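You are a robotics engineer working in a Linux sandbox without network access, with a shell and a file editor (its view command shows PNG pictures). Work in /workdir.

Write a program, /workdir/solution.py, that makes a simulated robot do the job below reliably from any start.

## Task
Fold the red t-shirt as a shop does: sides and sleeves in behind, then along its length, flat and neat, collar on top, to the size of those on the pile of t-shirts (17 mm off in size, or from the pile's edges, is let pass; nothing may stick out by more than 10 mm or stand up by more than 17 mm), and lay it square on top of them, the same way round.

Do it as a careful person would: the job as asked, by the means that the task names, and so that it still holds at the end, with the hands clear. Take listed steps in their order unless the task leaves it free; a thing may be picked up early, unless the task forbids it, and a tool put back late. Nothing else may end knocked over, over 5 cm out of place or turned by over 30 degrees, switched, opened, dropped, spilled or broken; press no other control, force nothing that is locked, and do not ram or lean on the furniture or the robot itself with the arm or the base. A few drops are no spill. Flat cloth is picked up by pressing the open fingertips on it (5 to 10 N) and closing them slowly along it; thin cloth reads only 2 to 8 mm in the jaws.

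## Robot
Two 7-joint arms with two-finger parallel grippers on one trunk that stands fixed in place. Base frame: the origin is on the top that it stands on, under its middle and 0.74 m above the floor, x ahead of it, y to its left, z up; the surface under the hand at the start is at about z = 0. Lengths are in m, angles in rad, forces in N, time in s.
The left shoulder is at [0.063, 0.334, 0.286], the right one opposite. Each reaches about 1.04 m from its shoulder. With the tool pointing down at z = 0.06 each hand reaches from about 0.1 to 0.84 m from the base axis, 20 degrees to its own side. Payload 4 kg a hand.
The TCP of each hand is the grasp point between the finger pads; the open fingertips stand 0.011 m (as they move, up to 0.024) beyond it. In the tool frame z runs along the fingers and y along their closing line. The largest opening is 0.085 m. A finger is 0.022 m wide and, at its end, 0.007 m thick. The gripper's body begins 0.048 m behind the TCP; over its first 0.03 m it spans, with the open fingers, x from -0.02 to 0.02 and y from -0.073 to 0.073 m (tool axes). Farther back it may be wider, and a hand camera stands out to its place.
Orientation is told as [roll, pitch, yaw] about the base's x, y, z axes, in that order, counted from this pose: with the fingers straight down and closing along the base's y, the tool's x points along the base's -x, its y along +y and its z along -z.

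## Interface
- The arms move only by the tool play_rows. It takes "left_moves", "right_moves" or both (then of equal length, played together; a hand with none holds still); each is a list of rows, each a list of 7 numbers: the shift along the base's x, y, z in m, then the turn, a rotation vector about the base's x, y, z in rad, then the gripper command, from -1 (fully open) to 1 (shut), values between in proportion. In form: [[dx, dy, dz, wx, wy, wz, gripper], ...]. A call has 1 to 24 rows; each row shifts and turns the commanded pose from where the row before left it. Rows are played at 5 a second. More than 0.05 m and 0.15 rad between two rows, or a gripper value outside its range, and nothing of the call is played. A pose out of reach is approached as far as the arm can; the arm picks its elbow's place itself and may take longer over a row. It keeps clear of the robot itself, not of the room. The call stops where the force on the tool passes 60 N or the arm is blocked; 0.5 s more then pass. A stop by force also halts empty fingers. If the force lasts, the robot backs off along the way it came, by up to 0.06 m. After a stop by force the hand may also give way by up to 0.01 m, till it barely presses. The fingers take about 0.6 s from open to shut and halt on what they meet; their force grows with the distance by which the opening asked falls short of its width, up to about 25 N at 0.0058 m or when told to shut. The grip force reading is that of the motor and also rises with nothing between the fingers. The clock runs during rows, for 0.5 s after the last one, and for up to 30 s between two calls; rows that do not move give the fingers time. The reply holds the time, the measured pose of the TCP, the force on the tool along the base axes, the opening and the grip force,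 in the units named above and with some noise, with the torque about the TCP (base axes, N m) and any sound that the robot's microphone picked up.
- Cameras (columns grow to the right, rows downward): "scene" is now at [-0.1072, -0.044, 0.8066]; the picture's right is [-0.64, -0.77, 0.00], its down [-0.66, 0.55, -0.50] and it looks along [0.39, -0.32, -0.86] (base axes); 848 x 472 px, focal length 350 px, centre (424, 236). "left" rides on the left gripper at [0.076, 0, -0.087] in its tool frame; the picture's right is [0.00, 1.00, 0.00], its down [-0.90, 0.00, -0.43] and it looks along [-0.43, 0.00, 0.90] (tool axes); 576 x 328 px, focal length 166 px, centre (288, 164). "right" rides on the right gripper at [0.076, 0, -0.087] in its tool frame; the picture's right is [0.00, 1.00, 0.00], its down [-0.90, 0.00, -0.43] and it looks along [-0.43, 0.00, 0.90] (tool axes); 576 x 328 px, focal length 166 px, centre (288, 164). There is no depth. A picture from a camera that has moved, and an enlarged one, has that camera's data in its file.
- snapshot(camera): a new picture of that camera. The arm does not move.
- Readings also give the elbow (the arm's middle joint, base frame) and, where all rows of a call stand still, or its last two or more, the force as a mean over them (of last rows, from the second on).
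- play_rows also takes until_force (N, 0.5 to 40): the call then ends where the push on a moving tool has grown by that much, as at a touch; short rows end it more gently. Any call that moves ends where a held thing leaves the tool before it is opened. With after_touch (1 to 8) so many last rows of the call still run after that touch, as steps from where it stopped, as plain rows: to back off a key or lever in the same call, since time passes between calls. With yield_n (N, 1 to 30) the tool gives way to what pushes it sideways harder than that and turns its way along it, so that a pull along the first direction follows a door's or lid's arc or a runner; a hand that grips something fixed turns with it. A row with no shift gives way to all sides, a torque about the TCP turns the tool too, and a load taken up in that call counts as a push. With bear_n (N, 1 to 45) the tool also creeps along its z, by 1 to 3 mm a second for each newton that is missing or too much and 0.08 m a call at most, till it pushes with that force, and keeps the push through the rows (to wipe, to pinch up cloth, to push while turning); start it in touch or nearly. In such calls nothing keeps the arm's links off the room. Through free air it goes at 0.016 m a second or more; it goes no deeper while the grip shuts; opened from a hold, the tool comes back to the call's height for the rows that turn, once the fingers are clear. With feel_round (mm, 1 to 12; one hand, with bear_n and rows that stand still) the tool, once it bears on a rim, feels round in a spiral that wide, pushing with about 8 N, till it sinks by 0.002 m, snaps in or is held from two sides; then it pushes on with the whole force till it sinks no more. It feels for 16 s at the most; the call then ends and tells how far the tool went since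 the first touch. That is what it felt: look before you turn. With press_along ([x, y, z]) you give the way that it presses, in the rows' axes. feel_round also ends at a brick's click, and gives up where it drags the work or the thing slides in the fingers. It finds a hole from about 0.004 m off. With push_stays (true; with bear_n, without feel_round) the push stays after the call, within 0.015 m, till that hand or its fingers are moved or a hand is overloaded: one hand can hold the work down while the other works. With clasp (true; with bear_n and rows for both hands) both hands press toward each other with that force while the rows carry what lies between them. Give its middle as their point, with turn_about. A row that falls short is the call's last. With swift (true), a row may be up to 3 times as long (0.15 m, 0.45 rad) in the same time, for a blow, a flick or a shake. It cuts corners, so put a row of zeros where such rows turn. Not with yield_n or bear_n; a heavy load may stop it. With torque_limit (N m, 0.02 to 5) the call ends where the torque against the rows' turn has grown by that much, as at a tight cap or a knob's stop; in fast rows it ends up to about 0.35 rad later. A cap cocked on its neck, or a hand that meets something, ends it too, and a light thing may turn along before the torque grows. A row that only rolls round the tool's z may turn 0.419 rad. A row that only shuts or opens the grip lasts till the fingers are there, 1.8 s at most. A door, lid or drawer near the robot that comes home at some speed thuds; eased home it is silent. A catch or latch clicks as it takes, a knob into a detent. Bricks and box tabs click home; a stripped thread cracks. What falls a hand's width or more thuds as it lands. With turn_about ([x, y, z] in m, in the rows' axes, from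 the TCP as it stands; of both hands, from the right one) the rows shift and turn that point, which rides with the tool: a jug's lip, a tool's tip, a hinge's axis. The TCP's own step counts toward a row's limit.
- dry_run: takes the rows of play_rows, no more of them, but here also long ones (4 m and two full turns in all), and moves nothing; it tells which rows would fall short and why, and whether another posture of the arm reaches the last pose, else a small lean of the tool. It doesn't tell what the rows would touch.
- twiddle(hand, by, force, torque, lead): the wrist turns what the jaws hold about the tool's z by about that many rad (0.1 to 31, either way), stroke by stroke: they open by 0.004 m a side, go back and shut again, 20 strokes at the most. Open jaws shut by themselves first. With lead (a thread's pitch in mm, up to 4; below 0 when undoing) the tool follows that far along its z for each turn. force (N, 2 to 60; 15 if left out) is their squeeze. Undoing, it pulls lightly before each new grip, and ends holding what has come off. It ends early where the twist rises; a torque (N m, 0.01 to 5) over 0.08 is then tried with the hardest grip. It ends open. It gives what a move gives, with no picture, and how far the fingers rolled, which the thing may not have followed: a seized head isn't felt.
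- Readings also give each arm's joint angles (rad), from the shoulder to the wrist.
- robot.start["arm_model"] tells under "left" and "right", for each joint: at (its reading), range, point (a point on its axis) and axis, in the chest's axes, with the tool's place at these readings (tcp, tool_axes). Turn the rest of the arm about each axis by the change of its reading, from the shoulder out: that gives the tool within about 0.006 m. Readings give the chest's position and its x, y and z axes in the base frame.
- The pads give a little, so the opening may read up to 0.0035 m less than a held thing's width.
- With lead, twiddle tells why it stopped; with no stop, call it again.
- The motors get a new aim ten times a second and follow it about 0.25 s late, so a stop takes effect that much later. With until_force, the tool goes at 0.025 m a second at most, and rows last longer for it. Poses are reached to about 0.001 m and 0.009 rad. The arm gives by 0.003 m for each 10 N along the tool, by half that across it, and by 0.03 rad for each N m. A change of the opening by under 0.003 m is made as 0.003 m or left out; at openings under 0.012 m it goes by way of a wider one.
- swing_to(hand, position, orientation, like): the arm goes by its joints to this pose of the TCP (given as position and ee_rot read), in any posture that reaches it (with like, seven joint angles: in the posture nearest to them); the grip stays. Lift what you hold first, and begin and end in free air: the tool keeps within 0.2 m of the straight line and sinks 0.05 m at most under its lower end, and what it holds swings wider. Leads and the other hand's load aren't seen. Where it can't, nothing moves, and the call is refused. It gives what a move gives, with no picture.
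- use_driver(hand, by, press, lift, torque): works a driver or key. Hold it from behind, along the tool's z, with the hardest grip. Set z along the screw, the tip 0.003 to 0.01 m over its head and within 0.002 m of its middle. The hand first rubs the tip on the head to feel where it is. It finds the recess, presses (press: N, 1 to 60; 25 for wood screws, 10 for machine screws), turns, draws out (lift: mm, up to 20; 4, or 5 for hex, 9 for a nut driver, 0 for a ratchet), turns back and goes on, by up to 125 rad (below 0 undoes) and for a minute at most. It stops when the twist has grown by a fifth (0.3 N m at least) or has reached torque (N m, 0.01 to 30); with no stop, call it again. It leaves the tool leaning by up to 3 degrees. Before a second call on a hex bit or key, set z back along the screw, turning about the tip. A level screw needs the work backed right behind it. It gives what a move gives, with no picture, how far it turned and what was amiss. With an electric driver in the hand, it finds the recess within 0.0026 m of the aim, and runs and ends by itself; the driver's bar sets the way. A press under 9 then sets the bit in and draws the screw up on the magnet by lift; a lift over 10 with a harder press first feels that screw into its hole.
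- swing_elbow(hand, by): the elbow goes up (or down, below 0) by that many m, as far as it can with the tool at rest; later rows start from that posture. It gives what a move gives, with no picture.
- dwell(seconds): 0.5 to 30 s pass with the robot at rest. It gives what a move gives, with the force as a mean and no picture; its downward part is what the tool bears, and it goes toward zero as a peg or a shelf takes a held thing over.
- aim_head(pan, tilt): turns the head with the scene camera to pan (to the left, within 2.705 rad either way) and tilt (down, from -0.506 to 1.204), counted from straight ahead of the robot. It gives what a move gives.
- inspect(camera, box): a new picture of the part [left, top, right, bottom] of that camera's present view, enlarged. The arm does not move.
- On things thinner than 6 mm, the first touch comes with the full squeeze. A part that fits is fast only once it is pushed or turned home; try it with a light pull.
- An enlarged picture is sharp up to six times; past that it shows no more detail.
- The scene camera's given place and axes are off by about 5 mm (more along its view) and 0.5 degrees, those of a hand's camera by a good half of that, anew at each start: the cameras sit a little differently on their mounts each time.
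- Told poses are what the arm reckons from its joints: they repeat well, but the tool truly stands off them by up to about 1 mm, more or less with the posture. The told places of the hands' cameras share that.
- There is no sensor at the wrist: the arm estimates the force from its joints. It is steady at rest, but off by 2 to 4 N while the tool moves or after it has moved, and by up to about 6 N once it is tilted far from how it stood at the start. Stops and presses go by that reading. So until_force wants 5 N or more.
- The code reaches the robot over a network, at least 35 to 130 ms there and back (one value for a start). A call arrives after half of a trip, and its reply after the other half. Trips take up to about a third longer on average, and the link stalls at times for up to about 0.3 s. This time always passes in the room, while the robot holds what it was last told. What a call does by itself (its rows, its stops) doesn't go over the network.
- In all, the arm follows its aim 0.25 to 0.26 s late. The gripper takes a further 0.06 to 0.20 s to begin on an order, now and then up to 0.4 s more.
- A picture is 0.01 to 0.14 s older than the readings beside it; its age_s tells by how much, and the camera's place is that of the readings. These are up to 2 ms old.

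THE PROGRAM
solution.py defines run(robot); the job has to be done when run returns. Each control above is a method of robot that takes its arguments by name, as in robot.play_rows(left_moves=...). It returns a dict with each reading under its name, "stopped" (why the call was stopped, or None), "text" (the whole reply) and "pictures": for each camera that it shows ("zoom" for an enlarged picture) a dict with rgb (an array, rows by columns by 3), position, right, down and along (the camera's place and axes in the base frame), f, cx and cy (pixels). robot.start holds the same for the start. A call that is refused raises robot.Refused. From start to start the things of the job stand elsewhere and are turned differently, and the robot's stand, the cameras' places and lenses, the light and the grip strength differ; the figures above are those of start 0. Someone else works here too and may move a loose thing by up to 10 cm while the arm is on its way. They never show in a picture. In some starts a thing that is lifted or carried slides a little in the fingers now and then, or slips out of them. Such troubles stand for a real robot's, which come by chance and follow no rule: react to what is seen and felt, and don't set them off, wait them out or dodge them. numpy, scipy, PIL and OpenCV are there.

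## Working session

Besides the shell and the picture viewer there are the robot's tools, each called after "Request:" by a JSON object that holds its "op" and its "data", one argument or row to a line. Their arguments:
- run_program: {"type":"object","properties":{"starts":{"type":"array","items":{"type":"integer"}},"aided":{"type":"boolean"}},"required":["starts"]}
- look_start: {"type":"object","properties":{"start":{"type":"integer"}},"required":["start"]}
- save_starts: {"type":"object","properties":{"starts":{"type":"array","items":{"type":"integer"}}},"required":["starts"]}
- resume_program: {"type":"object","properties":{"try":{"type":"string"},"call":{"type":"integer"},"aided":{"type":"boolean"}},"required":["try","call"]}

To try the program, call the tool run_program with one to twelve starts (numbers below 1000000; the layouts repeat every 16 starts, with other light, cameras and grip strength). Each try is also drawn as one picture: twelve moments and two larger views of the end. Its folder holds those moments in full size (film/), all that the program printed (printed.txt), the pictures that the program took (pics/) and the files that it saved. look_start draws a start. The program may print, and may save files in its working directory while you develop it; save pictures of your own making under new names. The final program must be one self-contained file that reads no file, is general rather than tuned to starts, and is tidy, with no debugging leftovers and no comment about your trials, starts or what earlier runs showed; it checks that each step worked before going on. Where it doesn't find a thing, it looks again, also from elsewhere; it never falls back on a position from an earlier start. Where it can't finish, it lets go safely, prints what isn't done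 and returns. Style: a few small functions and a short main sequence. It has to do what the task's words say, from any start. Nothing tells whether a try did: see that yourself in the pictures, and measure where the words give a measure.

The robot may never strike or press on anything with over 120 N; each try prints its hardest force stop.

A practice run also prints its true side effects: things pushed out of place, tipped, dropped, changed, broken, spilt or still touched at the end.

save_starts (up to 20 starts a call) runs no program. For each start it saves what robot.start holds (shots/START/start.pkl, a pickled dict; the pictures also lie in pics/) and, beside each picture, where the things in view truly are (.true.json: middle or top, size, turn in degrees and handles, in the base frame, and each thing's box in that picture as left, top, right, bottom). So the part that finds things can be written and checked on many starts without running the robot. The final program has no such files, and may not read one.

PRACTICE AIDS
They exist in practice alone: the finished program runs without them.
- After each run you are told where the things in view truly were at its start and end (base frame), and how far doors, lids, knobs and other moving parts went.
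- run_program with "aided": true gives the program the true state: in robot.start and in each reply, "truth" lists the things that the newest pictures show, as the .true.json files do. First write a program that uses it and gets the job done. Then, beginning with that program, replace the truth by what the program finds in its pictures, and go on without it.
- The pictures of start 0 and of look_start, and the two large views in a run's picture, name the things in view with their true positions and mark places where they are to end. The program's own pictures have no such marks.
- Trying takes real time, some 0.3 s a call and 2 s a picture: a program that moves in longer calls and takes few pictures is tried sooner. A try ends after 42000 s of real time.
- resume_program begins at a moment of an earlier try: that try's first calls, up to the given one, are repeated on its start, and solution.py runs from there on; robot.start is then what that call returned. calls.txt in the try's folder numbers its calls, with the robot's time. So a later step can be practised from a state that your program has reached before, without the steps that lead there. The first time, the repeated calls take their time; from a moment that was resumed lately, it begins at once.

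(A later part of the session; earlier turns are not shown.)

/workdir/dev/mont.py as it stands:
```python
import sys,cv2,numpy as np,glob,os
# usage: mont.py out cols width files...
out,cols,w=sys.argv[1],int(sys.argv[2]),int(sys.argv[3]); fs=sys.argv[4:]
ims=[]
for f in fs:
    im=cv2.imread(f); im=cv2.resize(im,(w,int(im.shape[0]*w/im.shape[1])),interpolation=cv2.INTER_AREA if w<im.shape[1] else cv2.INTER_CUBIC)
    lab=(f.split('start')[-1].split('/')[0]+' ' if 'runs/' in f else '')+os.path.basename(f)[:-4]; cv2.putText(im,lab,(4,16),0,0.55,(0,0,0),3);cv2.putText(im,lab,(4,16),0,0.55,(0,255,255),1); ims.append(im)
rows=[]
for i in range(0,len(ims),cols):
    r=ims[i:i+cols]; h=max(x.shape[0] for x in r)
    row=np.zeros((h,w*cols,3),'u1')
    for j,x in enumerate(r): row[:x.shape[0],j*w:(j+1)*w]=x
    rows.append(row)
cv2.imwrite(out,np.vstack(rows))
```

Request:
{"op": "run_program", "data": {
  "starts": [0,1,2,3,4,5,6,7,8,9,10,11],
  "aided": true
}}

```text
start 0: the program ran to its end; ended at 109 s after 53 calls; force stops 0; side effects: none; picture: runs/015_start0/film.png
truly, at the start (base frame, m): red t-shirt middle [0.347, -0.293, 0.002], its own corners (two of the hem, then the upper outer ends) [[0.567, -0.474, 0.002], [0.589, -0.142, 0.002], [0.249, -0.033, 0.003], [0.216, -0.537, 0.003]], the middle of its top edge [0.144, -0.279, 0.002], 100% lying open; folded blue t-shirt middle [0.461, 0.163, 0.031], turned 63.0 degrees; folded green t-shirt middle [0.452, 0.159, 0.01], turned 60.0 degrees
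truly, at the end (base frame, m): red t-shirt middle [0.463, 0.149, 0.056], its own corners (two of the hem, then the upper outer ends) [[0.351, 0.14, 0.052], [0.413, 0.221, 0.047], [0.41, 0.154, 0.048], [0.392, 0.195, 0.043]], the middle of its top edge [0.36, 0.197, 0.043], 28% lying open; label feeder middle [0.389, 0.63, 0.038], turned 90.0 degrees; folded blue t-shirt middle [0.461, 0.163, 0.031], turned 63.0 degrees; folded green t-shirt middle [0.452, 0.159, 0.01], turned 60.0 degrees; fudge box middle [0.325, 0.754, 0.016], turned 86.0 degrees

start 1: the program ran to its end; ended at 114 s after 54 calls; force stops 0; side effects: none; picture: runs/015_start1/film.png
truly, at the start (base frame, m): red t-shirt middle [0.339, -0.294, 0.002], its own corners (two of the hem, then the upper outer ends) [[0.578, -0.449, 0.002], [0.562, -0.117, 0.002], [0.212, -0.048, 0.003], [0.238, -0.552, 0.002]], the middle of its top edge [0.136, -0.304, 0.002], 100% lying open; folded blue t-shirt middle [0.414, 0.156, 0.031], turned 83.0 degrees; folded green t-shirt middle [0.404, 0.16, 0.01], turned 80.0 degrees
truly, at the end (base frame, m): red t-shirt middle [0.417, 0.154, 0.057], its own corners (two of the hem, then the upper outer ends) [[0.339, 0.129, 0.045], [0.343, 0.196, 0.053], [0.352, 0.134, 0.056], [0.37, 0.195, 0.063]], the middle of its top edge [0.303, 0.168, 0.043], 26% lying open; label feeder middle [0.389, 0.63, 0.038], turned 90.0 degrees; folded blue t-shirt middle [0.414, 0.156, 0.031], turned 83.0 degrees; folded green t-shirt middle [0.404, 0.16, 0.01], turned 80.0 degrees

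start 2: the program ran to its end; ended at 112 s after 54 calls; force stops 0; side effects: none; picture: runs/015_start2/film.png
truly, at the start (base frame, m): red t-shirt middle [0.345, -0.289, 0.002], its own corners (two of the hem, then the upper outer ends) [[0.589, -0.435, 0.002], [0.562, -0.103, 0.002], [0.21, -0.047, 0.003], [0.252, -0.55, 0.003]], the middle of its top edge [0.143, -0.306, 0.002], 100% lying open; folded blue t-shirt middle [0.335, 0.178, 0.031], turned 119.0 degrees; folded green t-shirt middle [0.329, 0.174, 0.01], turned 117.0 degrees
truly, at the end (base frame, m): red t-shirt middle [0.348, 0.181, 0.06], its own corners (two of the hem, then the upper outer ends) [[0.291, 0.11, 0.046], [0.269, 0.174, 0.047], [0.303, 0.16, 0.048], [0.279, 0.206, 0.074]], the middle of its top edge [0.251, 0.126, 0.043], 25% lying open; label feeder middle [0.389, 0.63, 0.038], turned 90.0 degrees; folded blue t-shirt middle [0.335, 0.178, 0.031], turned 119.0 degrees; folded green t-shirt middle [0.329, 0.174, 0.01], turned 117.0 degrees; lavender soap middle [0.407, 0.754, 0.013], turned 87.0 degrees; green tea box middle [0.49, 0.754, 0.022], turned 93.0 degrees; fudge box middle [0.325, 0.754, 0.016], turned 86.0 degrees

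start 3: the program ran to its end; ended at 116 s after 53 calls; force stops 0; side effects: none; picture: runs/015_start3/film.png
truly, at the start (base frame, m): red t-shirt middle [0.351, -0.307, 0.002], its own corners (two of the hem, then the upper outer ends) [[0.569, -0.49, 0.002], [0.594, -0.158, 0.002], [0.256, -0.046, 0.003], [0.217, -0.549, 0.003]], the middle of its top edge [0.149, -0.291, 0.002], 100% lying open; folded blue t-shirt middle [0.486, 0.166, 0.031], turned 99.0 degrees; folded green t-shirt middle [0.475, 0.155, 0.01], turned 96.0 degrees
truly, at the end (base frame, m): red t-shirt middle [0.49, 0.165, 0.058], its own corners (two of the hem, then the upper outer ends) [[0.435, 0.123, 0.046], [0.426, 0.169, 0.054], [0.466, 0.147, 0.053], [0.425, 0.177, 0.066]], the middle of its top edge [0.382, 0.142, 0.043], 28% lying open; folded blue t-shirt middle [0.486, 0.166, 0.031], turned 99.0 degrees; folded green t-shirt middle [0.475, 0.155, 0.01], turned 96.0 degrees

start 4: the program ran to its end; ended at 111 s after 53 calls; force stops 0; side effects: none; picture: runs/015_start4/film.png
truly, at the start (base frame, m): red t-shirt middle [0.345, -0.322, 0.002], its own corners (two of the hem, then the upper outer ends) [[0.545, -0.525, 0.002], [0.601, -0.197, 0.002], [0.274, -0.054, 0.003], [0.189, -0.551, 0.003]], the middle of its top edge [0.145, -0.288, 0.002], 100% lying open; folded blue t-shirt middle [0.427, 0.151, 0.031], turned 105.0 degrees; folded green t-shirt middle [0.417, 0.138, 0.01], turned 102.0 degrees
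truly, at the end (base frame, m): red t-shirt middle [0.439, 0.158, 0.06], its own corners (two of the hem, then the upper outer ends) [[0.369, 0.141, 0.045], [0.365, 0.143, 0.053], [0.407, 0.112, 0.054], [0.383, 0.198, 0.069]], the middle of its top edge [0.343, 0.129, 0.052], 24% lying open; label feeder middle [0.389, 0.63, 0.038], turned 90.0 degrees; folded blue t-shirt middle [0.427, 0.151, 0.031], turned 105.0 degrees; folded green t-shirt middle [0.417, 0.138, 0.01], turned 102.0 degrees

start 5: the program ran to its end; ended at 116 s after 53 calls; force stops 0; side effects: none; picture: runs/015_start5/film.png
truly, at the start (base frame, m): red t-shirt middle [0.404, -0.284, 0.002], its own corners (two of the hem, then the upper outer ends) [[0.606, -0.485, 0.002], [0.659, -0.156, 0.002], [0.331, -0.017, 0.003], [0.251, -0.515, 0.003]], the middle of its top edge [0.204, -0.252, 0.002], 100% lying open; folded blue t-shirt middle [0.491, 0.138, 0.031], turned 109.0 degrees; folded green t-shirt middle [0.482, 0.128, 0.01], turned 107.0 degrees; white wash basket middle [0.12, -0.73, 0.033], turned 90.0 degrees
truly, at the end (base frame, m): red t-shirt middle [0.518, 0.147, 0.054], its own corners (two of the hem, then the upper outer ends) [[0.468, 0.074, 0.054], [0.426, 0.163, 0.046], [0.488, 0.106, 0.046], [0.453, 0.166, 0.056]], the middle of its top edge [0.399, 0.107, 0.043], 30% lying open; label feeder middle [0.439, 0.63, 0.038], turned 90.0 degrees; folded blue t-shirt middle [0.491, 0.138, 0.031], turned 109.0 degrees; lavender soap middle [0.457, 0.754, 0.013], turned 87.0 degrees

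start 6: the program ran to its end; ended at 114 s after 54 calls; force stops 0; side effects: none; picture: runs/015_start6/film.png
truly, at the start (base frame, m): red t-shirt middle [0.335, -0.296, 0.002], its own corners (two of the hem, then the upper outer ends) [[0.578, -0.444, 0.002], [0.553, -0.112, 0.002], [0.202, -0.053, 0.003], [0.239, -0.556, 0.003]], the middle of its top edge [0.133, -0.311, 0.002], 100% lying open; folded blue t-shirt middle [0.368, 0.201, 0.031], turned 120.0 degrees; folded green t-shirt middle [0.362, 0.196, 0.01], turned 118.0 degrees
truly, at the end (base frame, m): red t-shirt middle [0.39, 0.216, 0.059], its own corners (two of the hem, then the upper outer ends) [[0.333, 0.139, 0.046], [0.33, 0.172, 0.046], [0.379, 0.138, 0.065], [0.325, 0.228, 0.066]], the middle of its top edge [0.295, 0.163, 0.043], 25% lying open; label feeder middle [0.389, 0.63, 0.038], turned 90.0 degrees; folded blue t-shirt middle [0.37, 0.199, 0.031], turned 121.0 degrees; folded green t-shirt middle [0.364, 0.195, 0.01], turned 118.0 degrees; green tea box middle [0.49, 0.754, 0.022], turned 93.0 degrees

start 7: the program ran to its end; ended at 110 s after 54 calls; force stops 0; side effects: none; picture: runs/015_start7/film.png
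truly, at the start (base frame, m): red t-shirt middle [0.342, -0.296, 0.002], its own corners (two of the hem, then the upper outer ends) [[0.592, -0.433, 0.002], [0.552, -0.103, 0.002], [0.198, -0.059, 0.003], [0.258, -0.56, 0.002]], the middle of its top edge [0.141, -0.32, 0.002], 100% lying open; folded blue t-shirt middle [0.385, 0.173, 0.031], turned 92.0 degrees; folded green t-shirt middle [0.375, 0.168, 0.01], turned 90.0 degrees
truly, at the end (base frame, m): red t-shirt middle [0.393, 0.173, 0.057], its own corners (two of the hem, then the upper outer ends) [[0.303, 0.132, 0.048], [0.294, 0.192, 0.048], [0.339, 0.147, 0.049], [0.352, 0.208, 0.073]], the middle of its top edge [0.285, 0.177, 0.043], 25% lying open; label feeder middle [0.389, 0.63, 0.038], turned 90.0 degrees; folded blue t-shirt middle [0.385, 0.173, 0.031], turned 92.0 degrees; folded green t-shirt middle [0.375, 0.168, 0.01], turned 90.0 degrees; green tea box middle [0.49, 0.754, 0.022], turned 93.0 degrees

start 8: the program ran to its end; ended at 86 s after 31 calls; force stops 0; side effects: child tee is still touched; picture: runs/015_start8/film.png
truly, at the start (base frame, m): red t-shirt middle [0.355, -0.166, 0.002], its own corners (two of the hem, then the upper outer ends) [[0.64, -0.148, 0.002], [0.429, 0.11, 0.002], [0.107, -0.043, 0.003], [0.426, -0.433, 0.003]], the middle of its top edge [0.198, -0.294, 0.002], 100% lying open; white wash basket middle [0.495, -0.679, 0.033], turned 135.0 degrees; folded blue t-shirt middle [0.179, 0.203, 0.031], turned 140.0 degrees; folded green t-shirt middle [0.176, 0.189, 0.01], turned 138.0 degrees
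truly, at the end (base frame, m): red t-shirt middle [0.151, 0.167, 0.098], its own corners (two of the hem, then the upper outer ends) [[0.172, 0.13, 0.044], [0.124, 0.165, 0.044], [0.172, 0.146, 0.059], [0.109, 0.158, 0.052]], the middle of its top edge [0.087, 0.12, 0.02], 17% lying open; folded blue t-shirt middle [0.179, 0.203, 0.031], turned 140.0 degrees; folded green t-shirt middle [0.176, 0.189, 0.01], turned 138.0 degrees
EXC a move fell short

start 9: the program ran to its end; ended at 96 s after 35 calls; force stops 0; side effects: none; picture: runs/015_start9/film.png
truly, at the start (base frame, m): red t-shirt middle [0.368, -0.26, 0.002], its own corners (two of the hem, then the upper outer ends) [[0.588, -0.441, 0.002], [0.61, -0.109, 0.002], [0.27, 0.0, 0.003], [0.237, -0.504, 0.003]], the middle of its top edge [0.165, -0.246, 0.002], 100% lying open; folded blue t-shirt middle [0.341, 0.177, 0.031], turned 123.0 degrees; folded green t-shirt middle [0.336, 0.172, 0.01], turned 120.0 degrees
truly, at the end (base frame, m): red t-shirt middle [0.34, 0.177, 0.058], its own corners (two of the hem, then the upper outer ends) [[0.284, 0.095, 0.048], [0.251, 0.172, 0.043], [0.269, 0.129, 0.043], [0.282, 0.189, 0.068]], the middle of its top edge [0.266, 0.102, 0.049], 28% lying open; folded blue t-shirt middle [0.341, 0.177, 0.031], turned 123.0 degrees; folded green t-shirt middle [0.336, 0.172, 0.01], turned 120.0 degrees; succulent middle [-0.035, 0.21, 0.053], turned -70.0 degrees; label feeder middle [0.389, 0.63, 0.038], turned 90.0 degrees
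EXC a move fell short

start 10: the program ran to its end; ended at 112 s after 54 calls; force stops 0; side effects: none; picture: runs/015_start10/film.png
truly, at the start (base frame, m): red t-shirt middle [0.365, -0.29, 0.002], its own corners (two of the hem, then the upper outer ends) [[0.602, -0.449, 0.002], [0.59, -0.116, 0.002], [0.242, -0.042, 0.003], [0.259, -0.546, 0.003]], the middle of its top edge [0.162, -0.297, 0.002], 100% lying open; folded blue t-shirt middle [0.366, 0.137, 0.031], turned 80.0 degrees; folded green t-shirt middle [0.357, 0.14, 0.01], turned 78.0 degrees
truly, at the end (base frame, m): red t-shirt middle [0.378, 0.136, 0.06], its own corners (two of the hem, then the upper outer ends) [[0.31, 0.132, 0.047], [0.315, 0.152, 0.047], [0.33, 0.146, 0.062], [0.341, 0.189, 0.069]], the middle of its top edge [0.271, 0.164, 0.043], 26% lying open; label feeder middle [0.389, 0.63, 0.038], turned 90.0 degrees; folded blue t-shirt middle [0.366, 0.137, 0.031], turned 80.0 degrees; green tea box middle [0.49, 0.754, 0.022], turned 93.0 degrees; folded green t-shirt middle [0.357, 0.14, 0.01], turned 78.0 degrees

start 11: the program ran to its end; ended at 114 s after 53 calls; force stops 0; side effects: none; picture: runs/015_start11/film.png
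truly, at the start (base frame, m): red t-shirt middle [0.367, -0.323, 0.002], its own corners (two of the hem, then the upper outer ends) [[0.563, -0.53, 0.002], [0.625, -0.202, 0.002], [0.301, -0.054, 0.003], [0.207, -0.549, 0.003]], the middle of its top edge [0.168, -0.285, 0.002], 100% lying open; folded blue t-shirt middle [0.485, 0.136, 0.031], turned 90.0 degrees; folded green t-shirt middle [0.475, 0.134, 0.01], turned 87.0 degrees; white wash basket middle [0.07, -0.73, 0.033], turned 90.0 degrees
truly, at the end (base frame, m): red t-shirt middle [0.497, 0.138, 0.058], its own corners (two of the hem, then the upper outer ends) [[0.443, 0.126, 0.047], [0.424, 0.153, 0.046], [0.465, 0.126, 0.056], [0.451, 0.172, 0.065]], the middle of its top edge [0.383, 0.136, 0.043], 28% lying open; label feeder middle [0.389, 0.63, 0.038], turned 90.0 degrees; folded blue t-shirt middle [0.485, 0.136, 0.031], turned 90.0 degrees
```

```bash
cd /workdir; cat > dev/sum.sh <<'E'
# usage: sum.sh runno [starts...]
r=$1; shift
for d in $( [ $# -gt 0 ] && for s in "$@"; do echo runs/${r}_start$s; done || ls -dv runs/${r}_start*); do f=$d/log.txt; grep -h ^VARIANT $f; (grep -hE "^(SHIRT|TRUE)" $f | tail -2; grep -hE "^PINCH" $f | tail -1; grep -hE "^(NOTE|END|     !|Failed|.*Error)" $f) | grep -v "${SKIP:-zzzz}" | sed 's/hemR,hemL,slvL,slvR//; s/, /,/g' | cut -c1-200; done
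E
SKIP="NOTE squeezed\|NOTE carried" bash dev/sum.sh 015; python3 dev/mont.py /tmp/m.png 6 300 $(for k in 0 1 2 3 4 5 6 7 10 11; do ls runs/015_start$k/end[123].png; done) runs/015_start9/end1.png
```

```text
VARIANT 0 {}
SHIRT [303,-145] -2.2 s [-161,283] L [95,95,95,95,93,93] R [-83,-79,-77,-77,-77,-77]
TRUE  [[428,2,2],[425,29,2],[85,-45,1],[80,50,5]] neck [-146,-11] top 0.026 open 0.49
PINCH onto_pile 8.4s [('l',8.1,13),('r',4.5,25)]
NOTE hanging own [[13,-78,70],[12,26,75],[4,-41,121],[-10,-2,100]] corners [[-51,-111,89],[-42,67,80],[38,66,81],[52,-109,98]]
END 1 box [-117,119,-125,91] W 216 L [87,91,87,85,83,81] R [-115,-125,-121,-107,-97,-91]
END   corners [[-100,78],[-85,-130],[102,71],[105,-85]] own [[-83,-85],[-71,28],[-44,-35],[-78,-10]] neck [-106,-22] top 0.081
END 2 box [-117,119,-119,91] W 210 L [87,91,87,85,83,79] R [-97,-117,-107,-103,-95,-91]
END   corners [[-99,81],[-83,-121],[103,-86],[103,71]] own [[-89,-76],[-71,28],[-44,-34],[-77,-5]] neck [-108,-18] top 0.082
END 3 box [-117,119,-115,91] W 206 L [85,91,87,85,83,79] R [-93,-113,-103,-101,-95,-91]
END   corners [[-99,83],[-84,-117],[102,-85],[103,71]] own [[-90,-72],[-71,28],[-44,-33],[-78,-4]] neck [-108,-17] top 0.082
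VARIANT 1 {'delta': 0.03, 'sqw': 0.13}
SHIRT [283,-152] 3.1 s [-163,277] L [91,89,89,87,87,81] R [-93,-91,-91,-93,-91,-85]
TRUE  [[429,-21,2],[424,24,1],[81,-54,1],[80,54,9]] neck [-153,-7] top 0.022 open 0.52
PINCH onto_pile 8.0s [('l',7.2,14),('r',7.6,12)]
NOTE hanging own [[29,-39,74],[15,24,70],[21,-25,107],[-18,30,126]] corners [[-50,96,82],[-30,-89,86],[33,69,77],[58,-46,84]]
END 1 box [-121,107,-101,103] W 204 L [101,101,99,93,89,87] R [-97,-101,-97,-95,-97,-97]
END   corners [[-103,103],[-97,-94],[96,87],[100,-87]] own [[-70,-34],[-72,39],[-58,-28],[-47,39]] neck [-112,4] top 0.076
END 2 box [-121,107,-97,91] W 188 L [87,91,89,89,87,87] R [-83,-87,-91,-93,-97,-97]
END   corners [[-109,-74],[-102,92],[95,88],[99,-88]] own [[-71,-33],[-74,35],[-58,-26],[-47,38]] neck [-111,2] top 0.08
END 3 box [-121,107,-97,89] W 186 L [81,83,85,87,87,87] R [-83,-87,-91,-93,-97,-97]
END   corners [[-109,-73],[-103,86],[95,88],[99,-88]] own [[-71,-32],[-74,35],[-58,-26],[-47,37]] neck [-111,3] top 0.08
VARIANT 2 {'delta': 0.06, 'beta': 0.15, 'inset': 0.03, 'sqgap': 0, 'sq2': 0.05}
SHIRT [275,-145] 3.9 s [-161,283] L [89,85,87,87,87,87] R [-89,-85,-85,-87,-87,-85]
TRUE  [[429,-20,2],[425,24,1],[81,-63,1],[84,66,7]] neck [-145,-7] top 0.024 open 0.5
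PINCH onto_pile 8.3s [('l',5.9,24),('r',6.6,16)]
NOTE hanging own [[26,-38,65],[33,17,66],[28,-11,106],[-42,41,155]] corners [[-69,66,94],[-62,-21,68],[39,-80,81],[68,37,86]]
END 1 box [-113,111,-99,81] W 180 L [79,79,79,81,81,77] R [-89,-95,-99,-95,-91,-91]
END   corners [[-95,80],[-93,-90],[100,74],[101,-86]] own [[-73,-45],[-61,30],[-38,-1],[-37,52]] neck [-101,-3] top 0.088
END 2 box [-113,113,-95,83] W 178 L [77,77,79,83,81,79] R [-81,-87,-95,-95,-91,-91]
END   corners [[-95,-82],[-95,80],[100,-85],[100,74]] own [[-74,-36],[-61,30],[-38,0],[-36,53]] neck [-101,-3] top 0.089
END 3 box [-113,113,-93,83] W 176 L [79,79,79,83,81,77] R [-83,-87,-87,-93,-91,-91]
END   corners [[-95,80],[-94,-83],[100,-86],[100,74]] own [[-74,-36],[-61,30],[-39,1],[-36,53]] neck [-101,-3] top 0.089
VARIANT 3 {'delta': 0.005, 'beta': 0.3, 'sqz': 0.012}
SHIRT [311,-161] -4.4 s [-163,275] L [89,85,85,83,81,81] R [-99,-101,-101,-101,-99,-97]
TRUE  [[429,-42,2],[425,16,1],[78,-61,1],[82,34,5]] neck [-150,-1] top 0.028 open 0.53
PINCH onto_pile 7.8s [('l',6.3,16),('r',6.3,14)]
NOTE hanging own [[19,-28,79],[12,21,76],[31,-14,121],[-8,31,125]] corners [[-36,-76,101],[-36,87,74],[34,-75,81],[38,69,81]]
END 1 box [-119,109,-101,97] W 198 L [95,95,97,95,89,91] R [-95,-99,-95,-91,-93,-91]
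END   corners [[-106,98],[-91,-91],[93,-89],[102,92]] own [[-56,-29],[-56,22],[-22,-11],[-57,28]] neck [-103,0] top 0.089
END 2 box [-121,109,-97,93] W 190 L [89,89,91,93,89,91] R [-93,-97,-91,-91,-93,-91]
END   corners [[-107,93],[-90,-91],[96,-86],[101,92]] own [[-56,-29],[-57,18],[-21,-11],[-56,26]] neck [-105,-1] top 0.089
END 3 box [-121,109,-97,93] W 190 L [87,87,89,91,89,91] R [-95,-97,-91,-91,-93,-91]
END   corners [[-107,92],[-90,-92],[96,-86],[101,92]] own [[-56,-29],[-57,18],[-21,-11],[-56,26]] neck [-105,-1] top 0.089
VARIANT 4 {'delta': 0.03, 'beta': 0.3, 'sqw': 0.165}
SHIRT [316,-168] -8.2 s [-163,281] L [87,83,83,83,85,83] R [-85,-85,-85,-87,-87,-89]
TRUE  [[428,-15,2],[422,21,2],[79,-64,2],[80,43,5]] neck [-144,-9] top 0.026 open 0.49
PINCH onto_pile 8.0s [('l',7.6,19),('r',8.7,9)]
NOTE hanging own [[48,-4,71],[40,-3,68],[11,-30,122],[-18,26,147]] corners [[-52,64,88],[-51,-54,101],[19,-63,242],[75,37,84]]
END 1 box [-109,113,-85,87] W 172 L [85,83,85,85,85,83] R [-81,-83,-83,-83,-83,-85]
END   corners [[-92,-83],[-90,82],[96,81],[101,-80]] own [[-62,2],[-65,5],[-32,-36],[-33,54]] neck [-90,-2] top 0.087
END 2 box [-109,113,-85,87] W 172 L [83,83,85,85,85,83] R [-79,-81,-83,-83,-83,-85]
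END   corners [[-95,77],[-92,-81],[96,81],[101,-80]] own [[-62,2],[-65,5],[-32,-36],[-33,54]] neck [-90,-2] top 0.087
END 3 box [-109,113,-85,85] W 170 L [83,83,83,83,85,81] R [-81,-83,-85,-83,-85,-85]
END   corners [[-95,77],[-92,-81],[96,81],[101,-80]] own [[-62,2],[-65,5],[-32,-36],[-33,54]] neck [-90,-2] top 0.087
VARIANT 5 {'gapC': 0.07, 'sqgap': 0.08, 'sq2': 0.08}
SHIRT [377,-136] -8.8 s [-161,275] L [83,83,85,85,83,87] R [-99,-97,-95,-95,-97,-95]
TRUE  [[433,-37,2],[429,27,2],[89,-65,1],[83,50,5]] neck [-153,-3] top 0.02 open 0.53
PINCH onto_pile 4.2s [('l',9.3,24),('r',7.5,24)]
NOTE hanging own [[13,-52,82],[6,46,82],[19,-32,127],[-9,42,138]] corners [[-37,79,67],[-35,-98,82],[32,-92,91],[32,97,92]]
END 1 box [-109,137,-99,105] W 204 L [91,93,103,101,97,91] R [-93,-97,-99,-95,-93,-89]
END   corners [[-88,92],[-86,-95],[124,-82],[125,89]] own [[-44,-55],[-54,48],[-15,-28],[-27,40]] neck [-98,3] top 0.08
END 2 box [-111,137,-97,101] W 198 L [91,93,93,97,97,91] R [-87,-95,-93,-95,-91,-89]
END   corners [[-88,92],[-83,-95],[124,-83],[124,90]] own [[-45,-53],[-54,47],[-15,-28],[-27,40]] neck [-98,3] top 0.08
END 3 box [-109,137,-97,99] W 196 L [89,91,91,97,95,91] R [-85,-97,-93,-95,-93,-89]
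END   corners [[-94,84],[-80,-96],[124,-82],[125,90]] own [[-44,-52],[-54,46],[-15,-28],[-27,40]] neck [-98,3] top 0.08
VARIANT 6 {'gapC': 0.07, 'delta': 0.03, 'beta': 0.2}
SHIRT [266,-156] 5.3 s [-161,285] L [83,81,83,83,83,81] R [-89,-87,-87,-89,-89,-89]
TRUE  [[433,-21,2],[425,20,2],[80,-69,1],[85,46,4]] neck [-145,-10] top 0.026 open 0.48
PINCH onto_pile 9.4s [('l',7.1,26),('r',8.8,13)]
NOTE hanging own [[22,-27,63],[43,-3,74],[-8,-55,127],[-16,36,148]] corners [[-58,-52,89],[-45,72,83],[41,-73,76],[69,21,85]]
END 1 box [-101,129,-89,93] W 182 L [81,93,91,91,91,87] R [-75,-87,-89,-85,-83,-79]
END   corners [[-86,-73],[-83,90],[117,-77],[117,83]] own [[-63,-38],[-50,-6],[-25,-62],[-24,44]] neck [-84,4] top 0.083
END 2 box [-101,129,-87,93] W 180 L [81,93,89,91,91,87] R [-73,-85,-87,-85,-83,-79]
END   corners [[-87,-72],[-82,88],[117,-77],[117,83]] own [[-64,-37],[-50,-6],[-26,-61],[-24,44]] neck [-83,4] top 0.083
END 3 box [-101,131,-89,89] W 178 L [79,89,87,87,89,85] R [-77,-89,-89,-87,-85,-81]
END   corners [[-87,-75],[-83,84],[115,83],[118,-78]] own [[-64,-39],[-49,-9],[-25,-63],[-25,42]] neck [-84,1] top 0.083
VARIANT 7 {'delta': 0.015, 'beta': 0.15, 'sqw': 0.13}
SHIRT [270,-151] 6.6 s [-163,277] L [83,83,85,85,83,81] R [-95,-93,-95,-93,-93,-89]
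TRUE  [[432,-29,2],[423,19,1],[79,-62,1],[86,55,5]] neck [-147,-8] top 0.025 open 0.51
PINCH onto_pile 7.6s [('l',6.5,18),('r',6.5,25)]
NOTE hanging own [[23,-49,63],[13,20,61],[14,-30,117],[-17,41,148]] corners [[-51,102,96],[-28,-80,94],[15,71,237],[45,-84,76]]
END 1 box [-113,109,-101,103] W 204 L [103,103,97,95,89,89] R [-95,-99,-95,-93,-91,-91]
END   corners [[-94,-84],[-93,101],[102,-86],[104,81]] own [[-83,-48],[-91,32],[-48,-26],[-32,39]] neck [-101,4] top 0.08
END 2 box [-111,109,-93,91] W 184 L [91,87,85,89,89,89] R [-85,-91,-89,-89,-91,-93]
END   corners [[-99,-69],[-95,87],[100,-87],[102,82]] own [[-84,-38],[-90,24],[-47,-24],[-31,36]] neck [-100,7] top 0.084
END 3 box [-111,109,-93,89] W 182 L [89,87,85,89,89,89] R [-81,-89,-89,-89,-91,-93]
END   corners [[-99,-68],[-95,85],[100,-87],[102,82]] own [[-84,-37],[-90,23],[-47,-24],[-31,36]] neck [-99,9] top 0.084
VARIANT 8 {'delta': 0.03, 'beta': 0.1, 'sqgap': 0, 'sq2': 0.05}
SHIRT [230,-88] 40.3 s [-161,279] L [93,89,89,87,85,85] R [-101,-97,-93,-93,-91,-89]
TRUE  [[425,-32,2],[426,16,2],[81,-61,1],[85,35,10]] neck [-150,2] top 0.024 open 0.52
PINCH onto_pile 7.4s [('l',7.7,14),('r',7.7,15)]
NOTE hanging own [[33,-32,82],[21,21,80],[16,-27,116],[3,33,127]] corners [[-55,103,94],[-52,-77,87],[29,-69,93],[48,70,87]]
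     ! left hand out of reach,approached as far as the arm can: row 9 (row 9: the arm would meet the robot's body; short by 0.009 m and 0.017 rad)
VARIANT 9 {'delta': 0.02, 'beta': 0.45, 'sqz': 0.012}
SHIRT [324,-109] -5.2 s [-163,281] L [87,85,87,87,89,87] R [-89,-85,-85,-85,-85,-87]
TRUE  [[431,-12,2],[422,29,2],[78,-61,1],[89,50,5]] neck [-146,-10] top 0.022 open 0.5
PINCH onto_pile 8.1s [('l',5.1,10),('r',6.2,13)]
NOTE hanging own [[8,-23,56],[14,36,56],[1,-13,81],[-12,38,136]] corners [[-73,-28,90],[-58,80,86],[15,-72,187],[66,14,87]]
END 1 box [-119,107,-95,109] W 204 L [109,107,101,93,85,77] R [-91,-93,-95,-93,-91,-89]
END   corners [[-94,-85],[-90,115],[97,78],[105,-80]] own [[-89,-34],[-73,48],[-82,2],[-38,45]] neck [-100,-19] top 0.086
     ! left hand out of reach,approached as far as the arm can: row 8 (row 8: joint 1,3,4 at its end (1 is at the shoulder); short by 0.021 m and 0.052 rad)
VARIANT 10 {'delta': 0.045, 'beta': 0.2, 'sqw': 0.165}
SHIRT [307,-146] 2.4 s [-165,279] L [81,81,81,81,81,81] R [-99,-97,-97,-99,-101,-99]
TRUE  [[432,-41,2],[426,21,2],[87,-65,1],[87,54,5]] neck [-150,-6] top 0.023 open 0.51
PINCH onto_pile 8.2s [('l',7.3,12),('r',7.9,10)]
NOTE hanging own [[39,-9,77],[41,5,78],[19,-14,121],[-33,40,156]] corners [[-74,-31,72],[-48,70,81],[15,-63,226],[73,23,92]]
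END 1 box [-115,111,-91,91] W 182 L [81,87,89,87,89,89] R [-83,-85,-89,-89,-89,-89]
END   corners [[-107,78],[-93,-83],[96,-89],[99,87]] own [[-56,-12],[-54,9],[-38,5],[-34,49]] neck [-99,14] top 0.086
END 2 box [-115,111,-91,89] W 180 L [81,87,89,87,89,89] R [-81,-85,-89,-89,-89,-89]
END   corners [[-107,78],[-94,-83],[96,-88],[99,87]] own [[-56,-12],[-54,9],[-38,5],[-34,49]] neck [-99,14] top 0.086
END 3 box [-115,111,-91,89] W 180 L [81,87,89,87,89,89] R [-83,-85,-89,-89,-89,-89]
END   corners [[-107,78],[-94,-83],[96,-88],[99,87]] own [[-56,-12],[-54,9],[-38,5],[-34,49]] neck [-99,14] top 0.086
VARIANT 11 {'delta': 0.03, 'beta': 0.3, 'sqgap': 0.08, 'sq2': 0.08}
SHIRT [341,-175] -9.2 s [-163,281] L [83,83,83,85,87,89] R [-103,-99,-95,-97,-97,-91]
TRUE  [[430,-35,2],[421,28,2],[87,-59,1],[85,21,5]] neck [-147,-2] top 0.023 open 0.52
PINCH onto_pile 7.9s [('l',7.6,13),('r',6.8,10)]
NOTE hanging own [[40,-6,88],[20,5,81],[34,-5,121],[-9,19,150]] corners [[-71,-63,97],[-53,70,78],[19,71,235],[70,-35,97]]
END 1 box [-119,115,-97,99] W 196 L [97,97,97,97,93,95] R [-95,-97,-95,-91,-91,-87]
END   corners [[-109,87],[-94,-95],[100,90],[105,-83]] own [[-44,-11],[-63,16],[-22,-12],[-35,35]] neck [-104,0] top 0.083
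END 2 box [-119,115,-97,97] W 194 L [97,95,93,97,95,95] R [-95,-95,-87,-91,-91,-87]
END   corners [[-109,88],[-92,-96],[100,91],[105,-83]] own [[-44,-11],[-63,16],[-22,-11],[-36,35]] neck [-104,0] top 0.083
END 3 box [-119,115,-97,97] W 194 L [95,95,93,97,91,95] R [-95,-95,-85,-89,-87,-87]
END   corners [[-109,88],[-92,-97],[100,90],[105,-83]] own [[-44,-11],[-63,16],[-22,-11],[-36,35]] neck [-104,0] top 0.083
```

View /tmp/m.png

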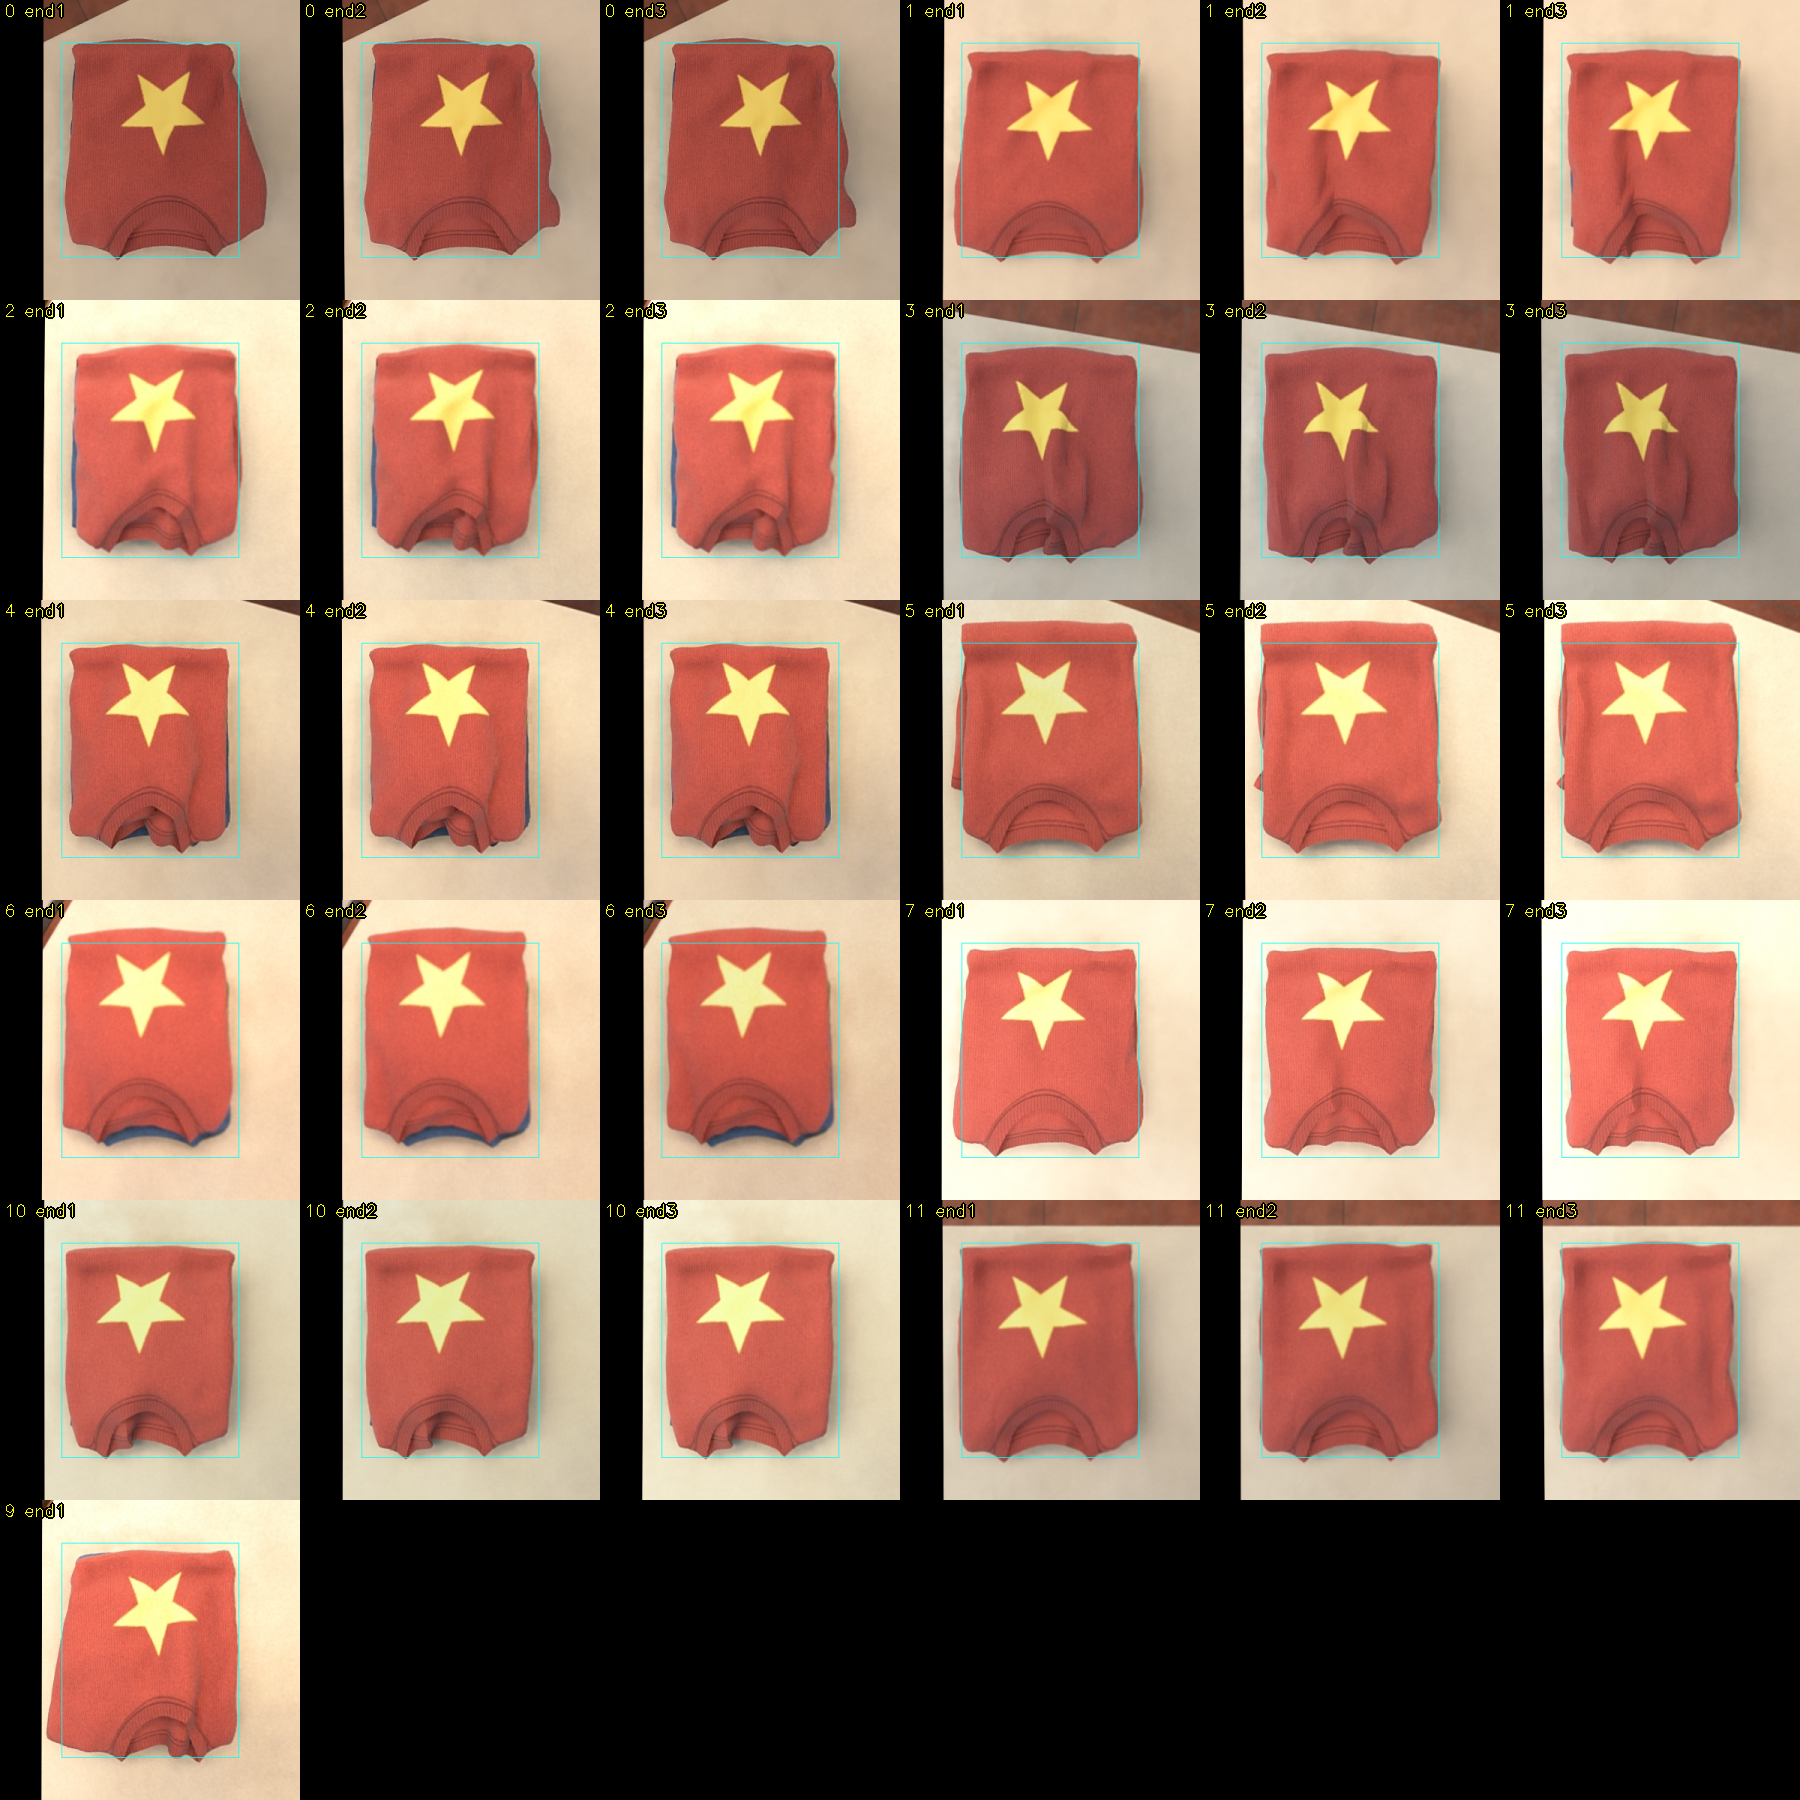

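```bash
cd /workdir && python3 dev/mont.py /tmp/m.png 4 450 $(for k in 1 5 6 7 10 11 3 0; do ls runs/015_start$k/side.png; done) $(for k in 1 6 11 3; do ls runs/015_start$k/note1.png; done) $(for k in 1 6 11 3; do ls runs/015_start$k/note2.png; done)
```

```text
(no output)
```

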